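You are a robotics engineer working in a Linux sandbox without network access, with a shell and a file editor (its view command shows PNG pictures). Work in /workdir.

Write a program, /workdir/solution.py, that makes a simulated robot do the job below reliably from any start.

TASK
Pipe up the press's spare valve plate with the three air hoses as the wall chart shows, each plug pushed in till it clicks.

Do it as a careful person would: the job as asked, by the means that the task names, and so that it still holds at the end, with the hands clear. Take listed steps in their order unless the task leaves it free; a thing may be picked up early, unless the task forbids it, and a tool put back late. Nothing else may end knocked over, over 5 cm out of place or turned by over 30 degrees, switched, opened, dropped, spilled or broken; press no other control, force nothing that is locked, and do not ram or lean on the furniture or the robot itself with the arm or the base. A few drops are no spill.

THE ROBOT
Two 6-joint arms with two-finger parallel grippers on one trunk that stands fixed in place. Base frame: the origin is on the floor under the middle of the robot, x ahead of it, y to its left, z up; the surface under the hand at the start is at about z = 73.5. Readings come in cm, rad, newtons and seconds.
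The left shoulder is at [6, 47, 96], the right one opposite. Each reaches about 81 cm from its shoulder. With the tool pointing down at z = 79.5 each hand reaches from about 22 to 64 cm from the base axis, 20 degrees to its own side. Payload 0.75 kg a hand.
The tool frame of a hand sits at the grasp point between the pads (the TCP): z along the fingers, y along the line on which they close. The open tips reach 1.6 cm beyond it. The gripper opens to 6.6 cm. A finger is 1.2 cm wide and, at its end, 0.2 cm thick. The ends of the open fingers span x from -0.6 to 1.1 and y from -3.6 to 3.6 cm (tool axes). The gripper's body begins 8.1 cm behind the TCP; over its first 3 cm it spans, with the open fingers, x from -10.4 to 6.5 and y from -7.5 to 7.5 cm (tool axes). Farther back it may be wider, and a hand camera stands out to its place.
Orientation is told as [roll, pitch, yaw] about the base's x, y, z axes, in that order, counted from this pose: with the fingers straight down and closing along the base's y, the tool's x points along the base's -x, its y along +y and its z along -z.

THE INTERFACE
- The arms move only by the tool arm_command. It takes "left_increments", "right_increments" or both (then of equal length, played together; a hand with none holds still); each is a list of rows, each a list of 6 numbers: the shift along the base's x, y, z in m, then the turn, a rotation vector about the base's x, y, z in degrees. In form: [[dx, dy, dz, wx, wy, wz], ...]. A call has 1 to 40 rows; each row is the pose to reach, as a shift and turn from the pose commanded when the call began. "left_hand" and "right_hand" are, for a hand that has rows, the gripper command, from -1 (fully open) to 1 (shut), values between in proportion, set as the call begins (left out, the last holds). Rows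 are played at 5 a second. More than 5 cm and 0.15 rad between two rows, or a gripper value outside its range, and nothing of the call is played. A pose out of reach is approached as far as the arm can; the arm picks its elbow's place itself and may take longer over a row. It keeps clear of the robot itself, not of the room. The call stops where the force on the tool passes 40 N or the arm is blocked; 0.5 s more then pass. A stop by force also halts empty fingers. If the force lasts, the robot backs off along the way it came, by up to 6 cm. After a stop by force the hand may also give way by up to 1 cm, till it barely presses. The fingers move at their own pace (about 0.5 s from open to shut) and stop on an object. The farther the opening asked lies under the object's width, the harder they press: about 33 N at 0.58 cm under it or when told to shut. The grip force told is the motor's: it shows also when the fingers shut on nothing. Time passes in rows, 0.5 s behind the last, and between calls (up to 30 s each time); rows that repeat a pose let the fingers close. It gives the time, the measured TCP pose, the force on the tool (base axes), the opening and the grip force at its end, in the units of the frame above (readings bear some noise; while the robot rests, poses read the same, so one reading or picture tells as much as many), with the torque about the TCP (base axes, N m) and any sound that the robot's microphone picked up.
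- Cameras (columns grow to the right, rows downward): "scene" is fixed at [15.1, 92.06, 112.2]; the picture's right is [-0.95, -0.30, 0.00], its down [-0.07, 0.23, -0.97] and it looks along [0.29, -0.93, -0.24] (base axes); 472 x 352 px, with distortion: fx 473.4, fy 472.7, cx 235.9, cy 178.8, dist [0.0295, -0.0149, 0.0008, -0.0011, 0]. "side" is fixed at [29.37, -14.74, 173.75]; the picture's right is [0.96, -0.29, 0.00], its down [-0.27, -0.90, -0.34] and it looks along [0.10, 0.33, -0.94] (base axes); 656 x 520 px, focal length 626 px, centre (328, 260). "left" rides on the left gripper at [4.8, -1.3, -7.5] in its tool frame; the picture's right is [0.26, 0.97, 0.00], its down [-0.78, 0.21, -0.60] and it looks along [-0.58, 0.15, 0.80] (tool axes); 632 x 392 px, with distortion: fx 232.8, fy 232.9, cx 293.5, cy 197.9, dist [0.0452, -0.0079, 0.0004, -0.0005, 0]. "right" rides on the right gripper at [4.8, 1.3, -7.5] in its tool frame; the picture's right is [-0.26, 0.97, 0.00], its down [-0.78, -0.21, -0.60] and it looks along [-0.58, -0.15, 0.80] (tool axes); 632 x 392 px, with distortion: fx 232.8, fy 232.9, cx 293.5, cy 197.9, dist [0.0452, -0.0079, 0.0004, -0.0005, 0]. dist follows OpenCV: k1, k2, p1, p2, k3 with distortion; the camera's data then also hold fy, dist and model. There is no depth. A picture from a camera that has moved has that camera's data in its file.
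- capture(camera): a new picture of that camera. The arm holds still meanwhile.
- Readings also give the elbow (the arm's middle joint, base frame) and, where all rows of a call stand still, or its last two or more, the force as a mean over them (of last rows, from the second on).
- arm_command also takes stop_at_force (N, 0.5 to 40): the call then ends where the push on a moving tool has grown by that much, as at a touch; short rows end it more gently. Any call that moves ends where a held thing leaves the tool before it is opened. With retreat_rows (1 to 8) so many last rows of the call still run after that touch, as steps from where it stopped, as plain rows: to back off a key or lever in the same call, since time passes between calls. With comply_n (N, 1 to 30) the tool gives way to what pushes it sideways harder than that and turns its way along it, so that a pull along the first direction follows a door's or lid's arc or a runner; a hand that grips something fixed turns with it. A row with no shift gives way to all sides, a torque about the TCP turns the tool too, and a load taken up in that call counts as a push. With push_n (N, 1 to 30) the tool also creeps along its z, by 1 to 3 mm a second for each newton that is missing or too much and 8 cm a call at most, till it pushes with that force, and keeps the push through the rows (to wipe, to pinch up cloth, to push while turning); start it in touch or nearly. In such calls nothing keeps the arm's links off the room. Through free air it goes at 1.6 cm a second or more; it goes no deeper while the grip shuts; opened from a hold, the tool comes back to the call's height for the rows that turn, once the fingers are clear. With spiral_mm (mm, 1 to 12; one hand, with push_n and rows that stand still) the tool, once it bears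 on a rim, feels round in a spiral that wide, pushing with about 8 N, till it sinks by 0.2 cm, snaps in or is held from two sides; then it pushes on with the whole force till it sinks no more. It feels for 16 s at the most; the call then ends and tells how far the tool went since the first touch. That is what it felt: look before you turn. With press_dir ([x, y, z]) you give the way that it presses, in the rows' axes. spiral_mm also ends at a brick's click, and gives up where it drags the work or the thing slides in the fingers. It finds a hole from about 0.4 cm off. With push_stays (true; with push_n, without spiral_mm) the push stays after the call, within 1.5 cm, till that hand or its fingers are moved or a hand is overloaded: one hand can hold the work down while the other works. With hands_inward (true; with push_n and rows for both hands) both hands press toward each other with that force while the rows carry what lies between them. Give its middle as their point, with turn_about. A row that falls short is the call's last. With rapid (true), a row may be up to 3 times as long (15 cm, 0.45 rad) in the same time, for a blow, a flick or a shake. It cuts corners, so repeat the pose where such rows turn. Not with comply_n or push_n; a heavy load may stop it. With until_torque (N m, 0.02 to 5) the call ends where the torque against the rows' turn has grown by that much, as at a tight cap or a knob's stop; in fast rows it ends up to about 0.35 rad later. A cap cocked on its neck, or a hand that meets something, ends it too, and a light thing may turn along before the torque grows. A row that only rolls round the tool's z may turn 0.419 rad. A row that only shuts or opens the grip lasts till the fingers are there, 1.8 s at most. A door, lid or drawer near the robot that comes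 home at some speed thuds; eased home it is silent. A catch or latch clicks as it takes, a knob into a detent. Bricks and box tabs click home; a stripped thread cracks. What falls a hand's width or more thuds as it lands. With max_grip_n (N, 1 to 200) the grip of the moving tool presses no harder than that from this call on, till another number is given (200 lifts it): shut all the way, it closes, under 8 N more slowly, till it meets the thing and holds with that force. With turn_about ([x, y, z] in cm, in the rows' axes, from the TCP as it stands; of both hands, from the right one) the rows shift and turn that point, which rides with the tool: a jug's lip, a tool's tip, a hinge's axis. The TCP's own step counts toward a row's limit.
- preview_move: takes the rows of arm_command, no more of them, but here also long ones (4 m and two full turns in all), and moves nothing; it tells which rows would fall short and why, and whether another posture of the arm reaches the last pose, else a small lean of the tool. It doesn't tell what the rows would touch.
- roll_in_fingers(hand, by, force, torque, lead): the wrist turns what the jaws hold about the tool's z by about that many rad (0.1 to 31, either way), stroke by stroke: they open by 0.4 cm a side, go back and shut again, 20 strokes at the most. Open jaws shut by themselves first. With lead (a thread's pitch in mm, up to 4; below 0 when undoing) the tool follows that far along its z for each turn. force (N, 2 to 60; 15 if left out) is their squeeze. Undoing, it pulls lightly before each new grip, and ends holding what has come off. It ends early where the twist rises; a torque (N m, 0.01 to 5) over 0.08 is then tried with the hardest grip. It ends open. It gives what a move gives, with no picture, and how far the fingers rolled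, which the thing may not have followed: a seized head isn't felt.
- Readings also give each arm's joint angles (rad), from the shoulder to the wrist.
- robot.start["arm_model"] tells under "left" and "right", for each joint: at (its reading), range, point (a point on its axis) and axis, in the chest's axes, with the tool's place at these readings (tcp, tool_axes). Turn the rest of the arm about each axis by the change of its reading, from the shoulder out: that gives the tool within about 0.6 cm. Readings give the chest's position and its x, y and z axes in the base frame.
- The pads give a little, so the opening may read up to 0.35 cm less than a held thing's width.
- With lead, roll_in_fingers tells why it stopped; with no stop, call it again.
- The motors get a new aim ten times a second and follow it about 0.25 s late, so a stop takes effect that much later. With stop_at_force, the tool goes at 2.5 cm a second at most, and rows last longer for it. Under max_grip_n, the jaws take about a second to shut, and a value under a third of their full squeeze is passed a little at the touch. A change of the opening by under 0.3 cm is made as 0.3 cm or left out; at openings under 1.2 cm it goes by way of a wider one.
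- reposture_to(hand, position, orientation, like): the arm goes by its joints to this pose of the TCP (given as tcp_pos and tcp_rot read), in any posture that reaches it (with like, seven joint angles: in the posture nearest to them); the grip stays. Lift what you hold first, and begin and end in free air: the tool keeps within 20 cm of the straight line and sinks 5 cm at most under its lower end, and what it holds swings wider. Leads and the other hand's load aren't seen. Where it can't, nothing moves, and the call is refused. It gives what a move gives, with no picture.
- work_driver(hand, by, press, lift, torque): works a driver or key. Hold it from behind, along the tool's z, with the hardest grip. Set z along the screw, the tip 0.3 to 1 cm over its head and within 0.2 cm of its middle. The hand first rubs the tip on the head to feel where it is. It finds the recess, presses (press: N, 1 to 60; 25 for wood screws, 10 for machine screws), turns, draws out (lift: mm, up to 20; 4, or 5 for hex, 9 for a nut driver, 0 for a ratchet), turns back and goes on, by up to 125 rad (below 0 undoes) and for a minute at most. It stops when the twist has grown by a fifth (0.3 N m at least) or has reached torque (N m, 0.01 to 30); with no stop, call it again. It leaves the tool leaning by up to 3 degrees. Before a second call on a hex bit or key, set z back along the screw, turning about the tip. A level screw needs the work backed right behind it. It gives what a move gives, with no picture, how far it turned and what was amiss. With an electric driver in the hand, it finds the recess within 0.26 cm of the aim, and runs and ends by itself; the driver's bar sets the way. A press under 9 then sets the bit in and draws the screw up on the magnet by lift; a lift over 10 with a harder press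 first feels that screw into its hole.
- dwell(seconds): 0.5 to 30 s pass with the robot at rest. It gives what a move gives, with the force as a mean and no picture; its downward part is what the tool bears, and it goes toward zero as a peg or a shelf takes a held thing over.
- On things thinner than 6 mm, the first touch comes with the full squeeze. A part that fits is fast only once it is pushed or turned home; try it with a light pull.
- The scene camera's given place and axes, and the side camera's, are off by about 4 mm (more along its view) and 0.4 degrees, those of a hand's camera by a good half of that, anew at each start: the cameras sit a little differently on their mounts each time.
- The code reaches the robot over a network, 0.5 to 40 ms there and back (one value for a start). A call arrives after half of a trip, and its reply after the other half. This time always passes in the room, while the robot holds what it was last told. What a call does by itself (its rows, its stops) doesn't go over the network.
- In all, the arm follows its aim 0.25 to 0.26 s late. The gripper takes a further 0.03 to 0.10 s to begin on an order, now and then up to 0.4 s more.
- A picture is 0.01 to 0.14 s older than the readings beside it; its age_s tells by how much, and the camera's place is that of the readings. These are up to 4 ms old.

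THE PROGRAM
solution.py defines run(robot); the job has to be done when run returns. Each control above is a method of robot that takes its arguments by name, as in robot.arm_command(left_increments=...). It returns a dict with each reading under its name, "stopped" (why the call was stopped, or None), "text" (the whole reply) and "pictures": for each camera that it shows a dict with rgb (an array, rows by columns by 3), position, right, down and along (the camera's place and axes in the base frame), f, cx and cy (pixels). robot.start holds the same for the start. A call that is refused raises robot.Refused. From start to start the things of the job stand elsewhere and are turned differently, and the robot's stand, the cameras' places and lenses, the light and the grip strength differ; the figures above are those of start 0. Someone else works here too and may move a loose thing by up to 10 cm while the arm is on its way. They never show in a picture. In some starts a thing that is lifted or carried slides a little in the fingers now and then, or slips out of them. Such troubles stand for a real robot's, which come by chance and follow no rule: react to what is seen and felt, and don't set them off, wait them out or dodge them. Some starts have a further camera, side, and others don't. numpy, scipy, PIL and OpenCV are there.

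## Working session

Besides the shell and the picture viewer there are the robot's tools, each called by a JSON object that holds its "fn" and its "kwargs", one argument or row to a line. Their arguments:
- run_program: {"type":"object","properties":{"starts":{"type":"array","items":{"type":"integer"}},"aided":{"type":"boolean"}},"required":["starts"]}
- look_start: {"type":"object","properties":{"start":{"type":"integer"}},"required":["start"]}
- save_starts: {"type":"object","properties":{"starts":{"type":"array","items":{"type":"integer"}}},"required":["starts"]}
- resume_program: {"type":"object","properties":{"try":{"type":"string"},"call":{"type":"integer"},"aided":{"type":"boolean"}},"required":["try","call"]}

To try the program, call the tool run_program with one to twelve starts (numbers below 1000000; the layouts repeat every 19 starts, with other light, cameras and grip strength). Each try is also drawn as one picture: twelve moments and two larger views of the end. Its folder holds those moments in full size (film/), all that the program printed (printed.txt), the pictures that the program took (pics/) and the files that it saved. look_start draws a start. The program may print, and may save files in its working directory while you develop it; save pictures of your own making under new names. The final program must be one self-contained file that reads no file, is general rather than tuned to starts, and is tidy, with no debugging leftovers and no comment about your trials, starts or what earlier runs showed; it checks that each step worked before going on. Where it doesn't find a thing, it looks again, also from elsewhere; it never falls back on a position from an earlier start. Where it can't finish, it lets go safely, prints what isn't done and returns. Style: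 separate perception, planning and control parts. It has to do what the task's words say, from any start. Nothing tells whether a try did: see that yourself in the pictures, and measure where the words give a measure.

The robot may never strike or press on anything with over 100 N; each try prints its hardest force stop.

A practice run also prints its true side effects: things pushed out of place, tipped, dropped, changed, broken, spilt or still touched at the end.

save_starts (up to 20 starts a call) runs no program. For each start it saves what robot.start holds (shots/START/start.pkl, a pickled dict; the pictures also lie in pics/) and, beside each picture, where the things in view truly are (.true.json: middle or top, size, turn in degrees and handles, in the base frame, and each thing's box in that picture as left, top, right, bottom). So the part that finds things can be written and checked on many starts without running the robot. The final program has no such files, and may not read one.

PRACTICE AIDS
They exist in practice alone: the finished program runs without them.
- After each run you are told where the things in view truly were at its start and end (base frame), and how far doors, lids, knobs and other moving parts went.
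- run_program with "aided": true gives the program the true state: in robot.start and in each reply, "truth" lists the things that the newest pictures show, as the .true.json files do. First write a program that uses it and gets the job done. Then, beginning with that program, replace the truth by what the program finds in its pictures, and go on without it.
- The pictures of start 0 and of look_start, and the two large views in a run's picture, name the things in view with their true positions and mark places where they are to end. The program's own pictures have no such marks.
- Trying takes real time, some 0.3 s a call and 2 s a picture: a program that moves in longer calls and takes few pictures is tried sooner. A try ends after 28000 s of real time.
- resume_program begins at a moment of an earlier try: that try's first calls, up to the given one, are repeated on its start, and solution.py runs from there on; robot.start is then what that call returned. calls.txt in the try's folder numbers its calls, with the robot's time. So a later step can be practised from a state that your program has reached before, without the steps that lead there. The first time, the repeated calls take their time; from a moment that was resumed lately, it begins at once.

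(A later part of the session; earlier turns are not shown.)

```bash
cd /workdir; cat src/d_plug.py
```

```text
# ======================================================================================
# Perception: fingers, plugs and hoses
# ======================================================================================
# A plug's frame sits in its middle, x towards its tip. Measures are (place along x, radius).

REAR, SHOULDER, RIM = (-2.48, 0.47), (-1.85, 0.75), (0.35, 0.75)
RADIUS, NUT_END, TIP_END = 0.75, 1.1, 2.55
HOME_DEPTH = TIP_END - NUT_END
HOSE_RADIUS, HOSE_LENGTH = 0.32, 31.0

# Corners of a finger in the tool frame, y counted from its pad.
TIP_FRONT, TIP_BACK = np.array([-0.16, 0.0, 1.54]), np.array([0.83, 0.04, 1.65])
ROOT_FRONT, ROOT_BACK = np.array([-1.8, 0.46, -3.0]), np.array([1.33, 1.32, -1.0])


def on_finger(points, side, width):
    return (np.asarray(points, float) + width / 2 * Y) * [1, side, 1]


def fit_mount(picture, mount, width):
    """Corrects a hand camera's place on the tool by the outlines of the fingers."""
    lines = [(TIP_FRONT, ROOT_FRONT, 14, -Y - 0.3 * X), (TIP_FRONT, TIP_BACK, 5, Z - Y),
             (TIP_BACK, ROOT_BACK, 12, X + Z)]
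    edges = Edges.join([Edges.line(*on_finger([a, b], side, width), count, out * [1, side, 1], LIGHT, -1, 0.5)
                        for a, b, count, out in lines for side in (-1, 1)])
    prior = spread([0.2, 0.2, 0.25], 0.25)
    fits = [fit_edges(picture, lambda x: mount.moved(x[:3], x[3:]).inv(), lambda eye: edges, prior, (12, 8, 4, 2),
                      np.r_[guess, 0, 0, 0]) for guess in itertools.product((-0.3, 0.3), (-0.3, 0.3), (-0.5, 0, 0.5))]
    return max(fits, key=lambda fit: fit.agreeing - 0.3 * np.sum(fit.change ** 2 / np.diag(prior)))


def finger_mask(picture, mount, width, sides=(-1, 1)):
    root = TIP_FRONT + 1.9 * (ROOT_FRONT - TIP_FRONT)
    outlines = [[TIP_BACK, TIP_FRONT, root, [1, 6, -6.5], TIP_BACK + 2.4 * (ROOT_BACK - TIP_BACK)],
                [[1.85, 0.6, -3.5], [1.85, 8, -3.5], [1, 8, -7], root]]
    mask = np.zeros((picture.height, picture.width), np.uint8)
    for outline, side in itertools.product(outlines, sides):
        corners = on_finger(outline, side, width)
        border = np.linspace(corners, np.roll(corners, -1, 0), 8, axis=1).reshape(-1, 3)
        cv2.fillPoly(mask, [np.rint(picture.project(mount.inv()(border))).astype(np.int32)], 1)
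    return grown(mask, 7)


def plug_pose(centre, axis):
    axis = unit(axis)
    left = unit(np.cross(Z, axis))
    return Pose(np.c_[axis, left, np.cross(axis, left)], centre)


def port_pose(port, roll, depth, lift=0.0):
    """A plug in line with a port, with its tip that deep in it."""
    return Pose(turn(np.radians(roll) * X), port_point(port) + (depth - TIP_END) * X + lift * Z)


def plug_edges(colour, eye):
    """The outline of a plug's coloured sleeve as seen from the eye, in the plug's frame."""
    radial, channel = ring(48), CHANNEL[colour]
    taper = unit([SHOULDER[1] - REAR[1], SHOULDER[0] - REAR[0]])
    surfaces = [-X + 0 * radial, taper[1] * radial - taper[0] * X, radial]
    parts = []
    for k, (place, radius) in enumerate((REAR, SHOULDER, RIM)):
        points = place * X + radius * radial
        facing = [np.sum(unit(eye - points) * normal, 1) for normal in surfaces]
        if k < 2:
            keep = (facing[k] * facing[k + 1] < 0) & ((np.abs(radial @ unit(np.cross(X, eye))) * radius > 0.5)
                                                      | (eye[0] > place))
            outward = surfaces[k] + surfaces[k + 1]
        else:
            keep, outward = facing[2] > 0.05, radial + X
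        parts.append(Edges.at(points, np.cross(X, radial), outward, channel, 1, 0.5)[keep])
    towards = unit(eye * [0, 1, 1])
    for (start, end), normal, count in (((REAR, SHOULDER), taper, 3), ((SHOULDER, RIM), (0.0, 1.0), 10)):
        lean = (end[1] + normal[0] / normal[1] * (eye[0] - end[0])) / np.linalg.norm(eye[1:])
        for side in (-1, 1) if abs(lean) < 0.9 else ():
            out = lean * towards + side * np.sqrt(1 - lean ** 2) * np.cross(X, towards)
            parts.append(Edges.line(start[0] * X + start[1] * out, end[0] * X + end[1] * out, count, out,
                                    channel, 1, 0.5))
    return Edges.join(parts)


# Spots (along, sideways, towards the eye) about a plug: on the sleeve, beside it, before it, on and beside the hose.
ON_SLEEVE = [(s, k, 0.2) for s in (-1.8, -1.2, -0.6, 0.0) for k in (-0.48, 0.0, 0.48)]
BESIDE = [(s, k, 0.0) for s in (-1.7, -0.9, -0.1) for k in (-1.05, 1.05)]
BEFORE = [(s, k, 0.75) for s in (1.6, 2.3) for k in (-0.45, 0.0, 0.45)]
ON_NUT = [(0.75, k, 0.6) for k in (-0.25, 0.0, 0.25)]
ON_HOSE = [(s, k, 0.0) for s in (-2.9, -3.7) for k in (-0.3, 0.0, 0.3)]
BESIDE_HOSE = [(-2.8, k, -0.3) for k in (-0.75, 0.75)]


def plug_likeness(picture, colour, centres, axes):
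    """How much the picture looks like a plug at each place and direction, from 0 to 1."""
    sideways = unit(np.cross(axes, picture.camera.p - centres))
    frames = np.stack([axes, sideways, np.cross(sideways, axes)], 1)

    def paint(spots, name=colour):
        pixels = picture.pixels(centres[:, None] + np.array(spots) @ frames)
        return np.where(picture.shows(pixels, 0), picture.lookup(picture.paint[name], pixels), 0.4)

    nut = paint(ON_NUT, "yellow") * (1 if colour == "yellow" else 1 - paint(ON_NUT))
    hose = paint(ON_HOSE).reshape(-1, 2, 3).max(2)
    parts = [paint(ON_SLEEVE), 1 - paint(BESIDE), 1 - paint(BEFORE), nut, hose, 1 - paint(BESIDE_HOSE)]
    return np.prod([1 - weight * (1 - part.mean(1)) for part, weight in zip(parts, (1, 0.8, 0.7, 0.3, 0.4, 0.3))], 0)


def fit_plug(picture, colour, pose, prior, guess=np.zeros(6)):
    """Fits a plug's outline. The prior is given in the axes of the plug."""
    def placed(change):
        return pose @ Pose(turn(change[3:]), change[:3])

    reaches = [max(2.0, round(picture.scale(pose.p) * size)) for size in (0.3, 0.2, 0.1, 0.07)]
    fit = fit_edges(picture, lambda x: picture.camera.inv() @ placed(x), lambda eye: plug_edges(colour, eye),
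                    prior, reaches, guess)
    return placed(fit.change), fit


@dataclass
class Sighting:
    """A loose plug: how sure the sight is (0 to 1), and how often it was tried in vain or shifted."""
    colour: str
    pose: Pose
    sureness: float
    picture: Picture
    failures: int = 0
    shifts: int = 0

    @property
    def heading(self):
        return heading_of(self.pose.R[:, 0])

    @property
    def sleeve(self):
        return self.pose(-0.8 * X)


def axis_at(heading, pitch):
    return level(heading) * np.cos(np.radians(pitch)) + Z * np.sin(np.radians(pitch))


def paint_depth(picture, colour):
    """How many pixels deep each pixel lies in paint of that colour."""
    paint = (picture.paint[colour] > 0.5) & ~picture.hidden
    return cv2.distanceTransform(paint.astype(np.uint8), cv2.DIST_L2, 5)


def sleeve_spots(picture, others, colour):
    """Points before the plate where a picture shows paint as thick as a sleeve, and the others don't gainsay it."""
    depth = paint_depth(picture, colour)
    rows, columns = np.nonzero((depth >= 1.9) & (depth >= 0.85 * ndimage.maximum_filter(depth, 5)))
    if not len(rows):
        return np.zeros((0, 3))
    heights = np.arange(RADIUS, 7.5, 0.6 if others else 1.2)
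    spots = np.concatenate([picture.on_level(np.c_[columns, rows], height) for height in heights])
    radii = np.tile(depth[rows, columns], len(heights)) / picture.scale(spots)
    spots = spots[(radii > 0.45) & (radii < 1.4) & (np.abs(spots[:, :2] - [-19, 0]) < [18, 45]).all(1)]
    for other in others:
        pixels = other.pixels(spots)
        thick = other.lookup(paint_depth(other, colour), pixels) > 0.3 * other.scale(spots)
        spots = spots[thick | ~other.shows(pixels) | (spots[:, 2] < RADIUS + 0.1)]
    return spots[np.unique(np.rint(spots / 0.25), axis=0, return_index=True)[1]]


def plug_guesses(spots):
    """Centres and directions of plugs that have their sleeves at the spots and don't reach into the table."""
    directions = np.array([axis_at(heading, pitch) for heading in range(0, 360, 10) for pitch in (0, -20, -40, -60, 20)])
    axes, spots = np.tile(directions, (len(spots), 1)), np.repeat(spots, len(directions), 0)
    keep = (spots[:, 2] + 3.3 * axes[:, 2] > 0.1) & (spots[:, 2] - 1.7 * axes[:, 2] > 0.4)
    return (spots + 0.8 * axes)[keep], axes[keep]


def joint_likeness(pictures, colour, centres, axes):
    """The mean likeness in the pictures; the sharper views, and those that show the place, count for more."""
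    total = weights = 0
    for picture in pictures:
        shown = picture.shows(picture.pixels(centres - 0.8 * axes))
        weight = np.where(shown, 1, 0.4) / np.linalg.norm(centres - picture.camera.p, axis=1) ** 3
        total += weight * np.where(shown, plug_likeness(picture, colour, centres, axes), 0.3)
        weights += weight
    return total / weights


def settle_plug(pictures, colour, guess):
    """Refines a guess in the picture that shows it best. A plug that may well lie flat is taken to do so."""
    picture = max(pictures, key=lambda picture: picture.shows(picture.pixels(guess.p)) * picture.scale(guess.p))
    scale, ray = picture.scale(guess.p), unit(guess.p - picture.camera.p) @ guess.R
    close = scale > 9
    depth = block_diag(np.outer(ray, ray), np.zeros((3, 3))) if close else 0
    pose, fit = fit_plug(picture, colour, guess, spread(0.3, [0.01, 12 if close else 4, 6]) + depth)
    if pose.p[2] < RADIUS or (pose.p[2] - RADIUS < 5 / scale and abs(pose.R[2, 0]) < 1.8 / scale):
        spot = picture.on_level(picture.pixels(pose(-0.8 * X)), RADIUS)[0]
        flat = plug_pose(spot, pose.R[:, 0] * [1, 1, 0]) @ Pose(p=0.8 * X)
        lying = fit_plug(picture, colour, flat, spread([0.5, 0.5, 0.12], [0.01, 4, 8]))
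        if lying[1].share > 0.85 * fit.share:
            pose, fit = lying
    return pose, fit.share, picture


def find_plugs(pictures, colour, near=None):
    """The loose plugs of one colour, on the table or above it; the surest comes first. `near`: (point, radius)."""
    spots = np.concatenate([sleeve_spots(picture, [other for other in pictures if other is not picture], colour)
                            for picture in pictures])
    if near:
        spots = spots[np.linalg.norm(spots - near[0], axis=1) < near[1] + 0.6]
    if not len(spots):
        return []
    centres, axes = plug_guesses(spots[::len(spots) // 900 + 1])
    batches = np.array_split(np.arange(len(centres)), len(centres) // 5000 + 1)
    scores = np.concatenate([joint_likeness(pictures, colour, centres[batch], axes[batch]) for batch in batches])
    ranks = scores * np.where(centres[:, 2] > RADIUS + 0.1, 0.88, 1) * (1 - 0.25 * np.abs(axes[:, 2]))
    found = []
    for _ in range(5):
        best = ranks.argmax()
        if ranks[best] < 0.3:
            break
        pose, share, picture = settle_plug(pictures, colour, plug_pose(centres[best], axes[best]))
        likeness = max(scores[best], joint_likeness(pictures, colour, pose.p[None], pose.R[None, :, 0])[0])
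        if pose.p[2] > 0.2:
            found.append(Sighting(colour, pose, likeness * np.sqrt(share), picture))
        ranks[np.linalg.norm(centres - centres[best], axis=1) < 1.2] = 0
        for view in pictures:
            sleeves = view.pixels(centres - 0.8 * axes)
            ranks[view.shows(sleeves) & view.lookup(plug_cover(view, [pose]), sleeves)] = 0
    return distinct(found, 1.4)


def distinct(sightings, gap):
    """Of sightings whose sleeves are closer than the gap, only the surest; the surest comes first."""
    kept = []
    for plug in sorted(sightings, key=lambda plug: plug.sureness, reverse=True):
        if all(np.linalg.norm(plug.sleeve - other.sleeve) > gap for other in kept):
            kept.append(plug)
    return kept


def find_held(picture, colour, expected):
    """The pose of the plug between the fingers, which may have slid or swung in them; None if none shows."""
    prior = spread([0.6, 0.04, 0.6], [0.01, 10, 1.5])
    changes = np.array([[along, 0, up, 0, swing, 0] for along in np.arange(-1.8, 1.9, 0.2)
                        for up in np.arange(-0.8, 1.3, 0.2) for swing in np.radians(np.arange(-30, 31, 5))])
    axes = np.c_[np.cos(changes[:, 4]), np.zeros(len(changes)), -np.sin(changes[:, 4])] @ expected.R.T
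    scores = plug_likeness(picture, colour, expected(changes[:, :3]), axes)
    scores *= np.exp(-0.01 * np.sum(changes ** 2 / np.diag(prior), 1))
    fits = [fit_plug(picture, colour, expected, prior, guess) for guess in (np.zeros(6), changes[scores.argmax()])]
    pose, fit = max(fits, key=lambda result: result[1].agreeing)
    return pose if fit.agreeing >= 22 and fit.share >= 0.55 else None


def find_in_port(picture, colour, port):
    """How deep the tip of a plug of that colour is in a port; None if none shows there."""
    depths = np.arange(0.0, HOME_DEPTH + 0.3, 0.1)
    centres = port_pose(port, 0, 0).p + np.outer(depths, X)
    scores = plug_likeness(picture, colour, centres, np.tile(X, (len(depths), 1)))
    if scores.max() < 0.25:
        return None
    guess = port_pose(port, 0, depths[np.argmax(scores + 0.05 * depths)])
    pose, _ = fit_plug(picture, colour, guess, spread([0.6, 0.08, 0.05], [0.01, 1, 1.5]))
    return pose(TIP_END * X)[0] - PORT_FACE


def hose_likeness(pictures, colour, spots):
    """The mean paint at spots, over the pictures in which nothing else covers them."""
    total, weights = 0.04, 0.1
    for picture in pictures:
        pixels = picture.pixels(spots)
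        others = np.max([picture.lookup(paint, pixels) for name, paint in picture.paint.items() if name != colour], 0)
        weight = picture.shows(pixels) * (others < 0.5) * picture.scale(spots) / 8
        total, weights = total + weight * sample(picture.paint[colour], pixels), weights + weight
    return total / weights


def trace_hose(pictures, plug, length=16):
    """Follows a plug's hose over the table (a beam search). Gives (cm from the plug, pose) where it shows."""
    paths = np.array([[plug.pose(REAR[0] * X) * [1, 1, 0] + HOSE_RADIUS * Z]])
    headings, scores = np.array([plug.heading]), np.zeros(1)
    for _ in range(length):
        parents, bends = (grid.ravel() for grid in np.meshgrid(np.arange(len(scores)), np.arange(-24, 25, 6)))
        headings = headings[parents] + bends
        spots = paths[parents, -1] - level(headings)
        scores = scores[parents] + hose_likeness(pictures, plug.colour, spots) - (bends / 60) ** 2
        best = np.argsort(-scores)[:400]
        paths, headings, scores = np.hstack([paths[parents], spots[:, None]])[best], headings[best], scores[best]
    path = paths[0]
    seen = hose_likeness(pictures, plug.colour, path) > 0.42
    return [(k, plug_pose([*path[k, :2], RADIUS], path[k - 1] - path[k + 1]))
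            for k in range(2, length) if seen[k - 1:k + 2].all()]


def plug_cover(picture, poses):
    """Pixels that plugs at these poses cover."""
    mask = np.zeros((picture.height, picture.width), np.uint8)
    hull = np.concatenate([place * X + radius * ring(10) for place, radius in
                           ((-4.0, 0.6), (SHOULDER[0], 0.85), (NUT_END, 0.85), (TIP_END, 0.35))])
    for pose in poses:
        if np.all(picture.camera.inv()(pose(hull))[:, 2] > 1):
            cv2.fillConvexPoly(mask, cv2.convexHull(np.rint(picture.pixels(pose(hull))).astype(np.int32)), 1)
    return grown(mask, 5)


def crowding(picture, spot, opening, thickness, but=None):
    """The share of the fingers' way about a spot (a pose on a plug or hose) that hoses or plugs take up."""
    across = np.arange(thickness / 2 + 0.3, opening / 2 + 0.55, 0.15)
    pixels = picture.pixels(spot(list(itertools.product(np.arange(-0.8, 0.81, 0.2), [*across, *-across], [-0.3]))))
    paint = np.max([picture.lookup(image, pixels) for colour, image in picture.paint.items() if colour != but], 0)
    return float(np.mean(picture.shows(pixels) * ramp(paint, 0.5, 0.9)))
```

```bash
cd /workdir; cat src/e_plan.py src/f_arm.py
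```

```text
# ======================================================================================
# Planning
# ======================================================================================

GRIP_PLACE = -0.75  # where along a plug the pads take it
TILTS = (15, 20, 25, 30, 35, 40)
LOOK_BACK = 10.0  # how far behind its grasp the hand stops to look
CARRY_HEIGHT = 8.0


def hand_points(width):
    """Points on the outside of the fingers and of the gripper's body, in the tool frame."""
    finger = [TIP_FRONT, TIP_BACK + 0.2 * Y, ROOT_BACK, ROOT_FRONT, [-1.0, 1.2, -1.0], [1.85, 2.5, -3.5],
              [-2.4, 0.6, -4.5], [-2.4, 3.0, -4.5], [1.85, 3.4, -5.5], [-2.6, 3.4, -7.0]]
    body = itertools.product(np.linspace(-10.4, 6.5, 9), np.linspace(-7.5, 7.5, 7), (-8.1, -11.1))
    return np.concatenate([on_finger(finger, -1, width), on_finger(finger, 1, width), list(body)])


def clearance(tool, width):
    """The least distance from the hand to the plate and the wall, and from its body to the table."""
    points = tool(hand_points(width))
    outside = np.maximum(LOW - points[:, None], points[:, None] - HIGH)
    gaps = np.linalg.norm(np.maximum(outside, 0), axis=2) + np.minimum(outside.max(2), 0)
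    return min(gaps.min(), WALL - 1 - points[:, 0].max(), points[20:, 2].min() - 1.5)


def grasp_pose(plug, tilt, skew=0.0, place=GRIP_PLACE):
    """The tool with its pads on both sides of a plug, and its fingertips level with the plug's underside."""
    axes = tool_axes(0, tilt)
    tips = np.array([TIP_FRONT, TIP_BACK])
    above = -(tips @ axes[2]).min() - RADIUS
    ahead = 0.2 / np.cos(np.radians(tilt)) - np.tan(np.radians(tilt)) * above
    tool = plug @ Pose(turn(np.radians(skew) * Z), place * X) @ Pose(axes, [ahead, 0, above])
    return tool.moved(max(0.0, -tool(tips)[:, 2].min()) * Z)


def backed(tool, distance):
    return tool.moved(-distance * tool.R[:, 2])


def nominal_hold(tilt):
    """A plug's pose in the tool frame after a faultless grasp."""
    plug = Pose(p=RADIUS * Z)
    return grasp_pose(plug, tilt).inv() @ plug


def sits_well(hold):
    """Whether the pads cover enough of the sleeve for a firm push."""
    front, back = hold.inv()([TIP_FRONT, TIP_BACK])
    return -1.9 < (front[0] + back[0]) / 2 < 0.5 and min(front[2], back[2]) < -0.2


def insertion_cost(arm, port, hold, roll):
    start, end = (port_pose(port, roll, *place) @ hold.inv() for place in ((-3.0, 2.5), (HOME_DEPTH, 0.0)))
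    if clearance(end, 1.5) < 0.25:
        return np.inf
    return 0.5 * arm.strain(start) + 1.5 * arm.strain(end) + (roll / 15) ** 2


def plan_insertion(arm, port, hold):
    """The cost of bringing a plug that is held so into a port, and the best roll about its axis."""
    return min((insertion_cost(arm, port, hold, roll), roll) for roll in range(-30, 31, 5))


def pick_cost(arm, plug, tilt, skew):
    tool = grasp_pose(plug, tilt, skew)
    if min(clearance(tool, 3.3), clearance(backed(tool, 5), 3.3)) < 0.6:
        return np.inf
    return 0.6 * arm.strain(tool) + 0.3 * arm.strain(backed(tool, LOOK_BACK)) + 0.1 * arm.strain(tool.moved(6 * Z))


@dataclass(order=True)
class Grasp:
    """A way to take a plug: the tool's tilt against it, and by how much their headings differ."""
    cost: float
    arm: object = field(default=None, compare=False)
    tilt: float = 0.0
    skew: float = 0.0


def direct_grasp(arms, plug, port):
    """The best grasp with which one arm can both take the plug and push it into the port."""
    options = [Grasp(np.inf)]
    for arm, tilt in itertools.product(arms, TILTS):
        insertion = arm.insertion_cost(port, tilt) + ((tilt - 22) / 14) ** 2
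        for skew in (0, -12, 12) if insertion < np.inf else ():
            options.append(Grasp(insertion + pick_cost(arm, plug, tilt, skew) + abs(skew) / 8, arm, tilt, skew))
    return min(options)


def plain_grasps(arms, plug):
    """All grasps with which a plug can be lifted."""
    grasps = [Grasp(pick_cost(arm, plug, tilt, skew) + abs(skew) / 30 + abs(tilt - 15) / 60, arm, tilt, skew)
              for arm in arms for tilt in (0, 15, 30, 45) for skew in (0, 180)]
    return [grasp for grasp in grasps if grasp.cost < np.inf]


def loop_area(ports, passes=()):
    """Left, right and near bound of what a hose covers between two ports, and where it passes on its way there."""
    left, right = (PORTS[port] for port in ports)
    return max([left, *passes]) + 3.5, min([right, *passes]) - 3.5, 0.2 * (left - right) - 21


def intrusion(point, area):
    left, right, near = area
    return max(0.0, min(left - point[1], point[1] - right, point[0] - near))


@dataclass
class Move:
    """A plug goes into its port or, where a place is given, is laid down there first.

    With a handle, it is that spot on its hose which is taken and drawn to the place.
    """
    plug: Sighting
    port: str
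    grasp: Grasp
    place: Pose = None
    handle: Pose = None

    @property
    def landing(self):
        """About where the plug's sleeve comes to lie."""
        return self.place((self.handle or self.plug.pose).inv()(self.plug.sleeve))


class Planner:
    """Chooses the next move, so that no hose is twisted and no loose plug ends up under a finished loop."""

    def __init__(self, arms, chart, seated, plugs, pictures):
        self.arms, self.chart, self.seated, self.plugs, self.pictures = arms, chart, seated, plugs, pictures
        self.loops = [loop_area(ports) for ports in chart.values() if all(port in seated for port in ports)]

    def partner(self, plug):
        return next((other for other in self.plugs if other.colour == plug.colour and other is not plug), None)

    def anchor(self, plug):
        """Where the other end of a plug's hose is; None if it neither shows nor sits in a port."""
        ends = [port_point(port) for port in self.chart[plug.colour] if port in self.seated]
        return self.partner(plug).pose.p if self.partner(plug) else next(iter(ends), None)

    def port_for(self, plug):
        """The left plug of a hose goes into the left port."""
        ports, other = [port for port in self.chart[plug.colour] if port not in self.seated], self.partner(plug)
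        if other is None:
            return min(ports, key=lambda port: abs(PORTS[port] - plug.pose.p[1]))
        left = np.cross(Z, plug.pose.R[:, 0] + other.pose.R[:, 0] + 0.5 * X)
        return ports[int((plug.pose.p - other.pose.p) @ left < 0)]

    def blockers(self, colour):
        return [plug for plug in self.plugs if plug.colour != colour and plug.shifts < 2 and plug.failures < 4
                and intrusion(plug.sleeve, loop_area(self.chart[colour])) > 1.0]

    def crowd(self, spot, width, colour):
        """How much of the room about a spot is taken up by hoses of other colours, in every picture that shows it."""
        return min((crowding(picture, spot, width, -0.6, colour) for picture in self.pictures
                    if picture.shows(picture.pixels(spot.p))), default=0.05)

    def cover(self, plug):
        """How much other hoses lie in the fingers' way down to a plug."""
        spots = [(plug.pose @ Pose(p=(GRIP_PLACE - lean * height) * X)).moved(height * Z)
                 for height in (0, 1.5, 3) for lean in (0, 0.5)]
        return max(self.crowd(spot, 3.0, plug.colour) for spot in spots)

    def trouble(self, plug):
        return 30 * self.cover(plug) + 5 * (1 - plug.sureness) + 8 * plug.failures

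    def by_hose(self, plug):
        """A covered plug is drawn out by its hose; after two tries in vain, the other way is taken."""
        return (self.cover(plug) > 0.07 and plug.shifts < 3) != (plug.failures % 4 > 1)

    def insertion(self, plug):
        """The cost and the move for putting a plug in; it is best where it draws its partner after it."""
        port, ports = self.port_for(plug), self.chart[plug.colour]
        grasp = direct_grasp(self.arms, plug.pose, port)
        cost = 0.5 * min(grasp.cost, 12) + self.trouble(plug)
        if self.partner(plug):
            side = -1 if port == ports[0] else 1
            cost += 0.6 * max(0, side * (PORTS[port] - plug.pose.p[1]))
            cost += 3 * sum(intrusion([-9, PORTS[port] + 13 * side], loop) for loop in self.loops)
        return cost, Move(plug, port, grasp)

    def shift(self, plug, keep_clear):
        """A move that lays a plug down clear of those loops, where it can go straight into its port from."""
        port, partner, grasps = self.port_for(plug), self.partner(plug), plain_grasps(self.arms, plug.pose)
        anchor, options = self.anchor(plug), []
        for x, y, heading in itertools.product((-21.5, -19.5, -15, -10), np.arange(-28, 29, 2), (-30, 0, 30)):
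            place = plug_pose([x, y, RADIUS], level(heading))
            cost = np.linalg.norm(place.p - plug.pose.p) / 5 + abs(wrap(heading - plug.heading)) / 60
            if anchor is not None:
                cost += max(0, abs(np.linalg.norm(place.p - anchor) - 14) - 5) / (3 if partner else 0.5)
            cost += 3 * sum(intrusion(place(-0.8 * X), loop) for loop in keep_clear)
            if partner and (y > anchor[1]) != (port == self.chart[plug.colour][0]):
                cost += 6
            options.append((cost, place))
        best, move = np.inf, None
        for cost, place in sorted(options, key=lambda option: option[0]):
            if cost > best or not grasps:
                break
            cost += 10 * max(self.crowd(place @ Pose(p=along * X), 5.0, plug.colour) for along in (-1.5, 0.5))
            cost += direct_grasp(self.arms, place, port).cost if cost < best else 0
            for grasp in grasps:
                total = cost + grasp.cost
                total += pick_cost(grasp.arm, place, grasp.tilt, grasp.skew) if total < best else 0
                if total < best:
                    best, move = total, Move(plug, port, grasp, place)
        return move

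    def drag(self, plug, keep_clear):
        """A move that draws a plug by its hose out from under others, and clear of the plate and those loops."""
        anchor, lies, options = None if self.partner(plug) else self.anchor(plug), plug.pose.p * [1, 1, 0], []
        for along, handle in trace_hose(self.pictures, plug):
            crowd = max(self.crowd(handle.moved(height * Z), 3.6, plug.colour) for height in (0, 2, 4))
            for heading, way in itertools.product(range(0, 360, 20), (5, 8, 11, 14)):
                end = handle.p + way * level(heading)
                trail = lies - end * [1, 1, 0]
                lands = end + unit(trail) * min(np.linalg.norm(trail), np.linalg.norm(lies - handle.p))
                faults = [lands[0] + 9, -23 - lands[0], 5 - np.linalg.norm(lands - lies), -29 - end[0], abs(end[1]) - 30,
                          0 if anchor is None else np.linalg.norm(end - anchor) + along - HOSE_LENGTH,
                          *(intrusion(lands, loop) for loop in keep_clear),
                          *(intrusion(point, loop) / 2 for loop in self.loops for point in (handle.p, end))]
                cost = 30 * crowd + along / 8 + way / 6 + 2 * np.maximum(faults, 0).sum()
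                options.append((cost + np.linalg.norm(unit(trail) - handle.R[:, 0]), handle, plug_pose(end, trail)))
        best, move = np.inf, None
        for cost, handle, place in sorted(options, key=lambda option: option[0]):
            if cost > best:
                break
            for arm, tilt, skew in itertools.product(self.arms, (0, 15), (0, 180)):
                total = cost + pick_cost(arm, handle, tilt, skew) + pick_cost(arm, place, tilt, skew)
                if total < best:
                    best, move = total, Move(plug, None, Grasp(total, arm, tilt, skew), place, handle)
        return move

    def moves(self):
        """The moves that could come next, the best first."""
        def rank(colour):
            begun = any(port in self.seated for port in self.chart[colour])
            stuck = min(plug.failures for plug in self.plugs if plug.colour == colour) // 5
            return stuck, not begun, bool(self.blockers(colour)), -PORTS[self.chart[colour][0]]

        for colour in sorted({plug.colour for plug in self.plugs}, key=rank):
            swept = loop_area(self.chart[colour], [plug.pose.p[1] for plug in self.plugs if plug.colour == colour])
            for plug in sorted(self.blockers(colour), key=self.trouble):
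                for way in (self.drag, self.shift)[::1 if self.by_hose(plug) else -1]:
                    yield way(plug, [*self.loops, swept])
            options = [self.insertion(plug) for plug in self.plugs if plug.colour == colour]
            for _, move in sorted(options, key=lambda option: option[0]):
                if self.by_hose(move.plug):
                    yield self.drag(move.plug, self.loops)
                if move.grasp.cost > 8 and move.plug.shifts < 3:
                    yield self.shift(move.plug, self.loops)
                yield move if move.grasp.cost < np.inf else self.drag(move.plug, self.loops)

    def corner(self, start, end):
        """Where a carried plug turns: it goes forward first, out from under other hoses, but round the loops."""
        corners = np.array([[max(start[0], -9), start[1], CARRY_HEIGHT], [min(start[0], -9), end[1], CARRY_HEIGHT]])
        return min(corners, key=lambda corner: sum(intrusion(corner, loop) for loop in self.loops) > 0)


# ======================================================================================
# Control: one arm
# ======================================================================================

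class Calibration:
    """Where the tool truly is at given joint readings, learnt from sights of the plate (a Kalman filter).

    The state holds joint offsets, a shift of the whole arm, and a small error that fades as the tool travels.
    """
    LOCAL = spread(0.08, 0.35)

    def __init__(self, kinematics, to_work):
        self.kinematics, self.to_work = kinematics, to_work
        self.state = np.zeros(15)
        offsets = np.radians([0.7, 0.7, 0.8, 2.2, 2.2, 2.2])
        self.covariance = block_diag(np.diag(offsets ** 2), 0.7 ** 2 * np.eye(3), self.LOCAL)

    def pose(self, joints):
        offsets, shift, local = np.split(self.state, [6, 9])
        return (self.to_work @ self.kinematics.pose(joints + offsets)).moved(shift + local[:3], local[3:])

    def joints(self, pose):
        offsets, shift, local = np.split(self.state, [6, 9])
        return self.kinematics.joints(self.to_work.inv() @ pose.moved(-shift - local[:3], -local[3:])) - offsets

    def jacobian(self, joints):
        return block_diag(self.to_work.R, self.to_work.R) @ self.kinematics.jacobian(joints + self.state[:6])

    def travelled(self, distance):
        fade = np.r_[np.ones(9), np.full(6, np.exp(-distance / 4))]
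        self.state *= fade
        self.covariance *= np.outer(fade, fade)
        self.covariance[9:, 9:] += (1 - fade[-1] ** 2) * self.LOCAL

    def loaded(self, force):
        self.covariance[9:, 9:] += 0.1 * force * self.LOCAL

    def update(self, joints, measure):
        """`measure` takes the covariance of the tool's pose and gives a Fit of it, or None."""
        effect = np.c_[self.jacobian(joints), np.eye(6, 3), np.eye(6)]
        prior = effect @ self.covariance @ effect.T + spread(0.02, 0.08)
        fit = measure(prior)
        if fit:
            gain = self.covariance @ effect.T @ np.linalg.inv(prior)
            self.state += gain @ fit.change
            self.covariance -= gain @ (prior - fit.covariance) @ gain.T


def between(start, end, shift, spin):
    """Poses on the straight way to the end, in steps of at most so many cm and rad."""
    way = start.to(end)
    count = int(np.ceil(max(np.linalg.norm(way[:3]) / shift, np.linalg.norm(way[3:]) / spin, 1e-6)))
    return [start.moved(*np.split(way * (k + 1) / count, 2)) for k in range(count)]


class Arm:
    """Moves one arm in the work frame. `lag` is how far each joint's command lies beyond the joint."""
    PLAY = np.radians([0.12, 0.85, 0.3, 0.1, 0.12, 0.1])  # the lag that friction holds
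    GIVE = np.radians([0.37, 0.22, 0.145, 1.5, 0.25, 1.5]) / 100  # lag for each N cm of load
    FULL_OPENING = 6.6

    def __init__(self, robot, name, to_work):
        self.robot, self.name, self.side = robot, name, 1 if name == "left" else -1
        self.kinematics = Kinematics(robot.start["arm_model"][name], np.array(robot.start["chest position"]))
        self.calibration = Calibration(self.kinematics, to_work)
        self.lag, self.clicked = np.zeros(6), False
        self.read(robot.start)
        picture = Picture(robot.start["pictures"][name])
        self.reported_mount = self.mount = self.kinematics.pose(self.joints).inv() @ picture.reported
        self.mount_share = 0.6
        self.find_mount(picture)
        self.insertion_cost = cache(lambda port, tilt: plan_insertion(self, port, nominal_hold(tilt))[0])

    @property
    def pose(self):
        return self.calibration.pose(self.joints)

    def find_mount(self, picture):
        """Takes the camera's place on the tool from the best sight of the open fingers so far."""
        if self.mount_share < 0.9 and self.width > self.FULL_OPENING - 0.2:
            fit = fit_mount(picture, self.reported_mount, self.width)
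            if fit.share > self.mount_share:
                self.mount, self.mount_share = self.reported_mount.moved(fit.change[:3], fit.change[3:]), fit.share

    def strain(self, pose, slack=False):
        """How awkward a pose is for this arm; infinite where it is out of reach, or nearly so unless with slack."""
        reach = np.linalg.norm(self.kinematics.wrist(self.calibration.to_work.inv() @ pose))
        _, _, _, roll, bend, spin = self.calibration.joints(pose)
        if not (20 < reach < 58.3 + 1.4 * slack and 0.22 - 0.12 * slack < bend < 2.1
                and abs(roll) < 2.1 + 0.5 * slack and abs(spin) < 2.8 + 0.2 * slack):
            return np.inf
        return sum(max(0, excess) ** 2 for excess in ((reach - 52) / 4, (0.55 - bend) / 0.2, (abs(roll) - 1.2) / 0.5))

    def read(self, reply):
        axes = Rotation.from_euler("xyz", reply[self.name + "_tcp_rot"]).as_matrix() @ TOOL_DOWN
        self.joints = self.kinematics.joints(Pose(axes, reply[self.name + "_tcp_pos"]))
        self.force = self.calibration.to_work.R @ reply[self.name + "_force"]
        self.width = reply[self.name + "_width"]
        self.stopped = reply["stopped"]
        self.listen(reply)

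    def listen(self, reply):
        self.clicked |= any(sound in str(reply.get("heard")) for sound in ("snap", "click"))

    def look(self, plugs):
        """Takes a picture and learns from the plate in it where the hand is. Plugs may cover the plate."""
        reply = self.robot.capture(camera=self.name)
        self.listen(reply)
        picture = Picture(reply["pictures"][self.name])
        joints = self.kinematics.joints(picture.reported @ self.reported_mount.inv())
        self.lag, self.joints = self.lag - wrap_angles(joints - self.joints), joints
        self.find_mount(picture)
        picture.hidden = finger_mask(picture, self.mount, self.width)
        picture.camera = self.pose @ self.mount
        covered = hose_cover(picture) | plug_cover(picture, plugs)
        self.calibration.update(joints, lambda prior: locate_camera(picture, self.pose, self.mount, prior, covered))
        picture.camera = self.pose @ self.mount
        return picture

    def command(self, aims, **options):
        """Plays a list of joint commands, and comes to rest at the last."""
        before, origin = self.pose, self.kinematics.pose(self.joints + self.lag)
        poses = [origin]
        for aim in aims:
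            poses += between(poses[-1], self.kinematics.pose(aim), 4.5, 0.14)
        poses = poses[1:] + poses[-1:] * 2
        for first in range(0, len(poses), 40):
            ways = [origin.to(pose) for pose in poses[first:first + 40]]
            rows = [[*(way[:3] / 100), *np.degrees(way[3:])] for way in ways]
            try:
                self.read(self.robot.arm_command(**{self.name + "_increments": np.array(rows).tolist()}, **options))
            except self.robot.Refused as refusal:
                self.stopped = str(refusal)
            origin = poses[first + len(rows) - 1]
            if self.stopped:
                break
        self.lag = np.zeros(6) if self.stopped else wrap_angles(aims[-1] - self.joints)
        self.calibration.travelled(np.linalg.norm(before.to(self.pose) * [1, 1, 1, 10, 10, 10]))
        return not self.stopped

    def move(self, *goals, pace=2.5, contact=False, **options):
        """Goes through the poses on straight lines, taking up each joint's play where it turns back."""
        poses = [self.pose]
        for goal in goals:
            poses += between(poses[-1], goal, pace, 0.035 * pace)
        aims, previous, play = [], self.joints, np.clip(self.lag, -self.PLAY, self.PLAY)
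        for pose in poses[1:]:
            joints = self.calibration.joints(pose)
            play = np.clip(play + 10 * wrap_angles(joints - previous), -self.PLAY, self.PLAY)
            aims.append(joints + play)
            previous = joints
        start = self.joints
        done = self.command(aims, **options)
        if done and not contact:
            moved = np.abs(wrap_angles(self.joints - start)) > np.radians(0.25)
            self.lag = np.where(moved & (np.abs(play) >= self.PLAY), play, np.clip(self.lag, -self.PLAY, self.PLAY))
        return done

    def nudge(self, way, force, point):
        """Moves the tool a little way (shift, turn) while it presses with more force at a point."""
        jacobian = self.calibration.jacobian(self.joints)
        wrench = np.r_[force, np.cross(point - self.pose.p, force)]
        scaled = jacobian * np.r_[1, 1, 1, 10, 10, 10][:, None]
        step = np.linalg.solve(scaled.T @ scaled + 0.5 * np.eye(6), scaled.T @ (way * np.r_[1, 1, 1, 10, 10, 10]))
        self.calibration.loaded(np.linalg.norm(force))
        return self.command([self.joints + self.lag + step + self.GIVE * (jacobian.T @ wrench)])

    def relax(self):
        return self.command([self.joints])

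    def grip_option(self, opening):
        return {self.name + "_hand": float(np.clip(1 - 2 * opening / self.FULL_OPENING, -1, 1))}

    def grip(self, opening):
        return self.command([self.joints + self.lag] * 2, **self.grip_option(opening))
```

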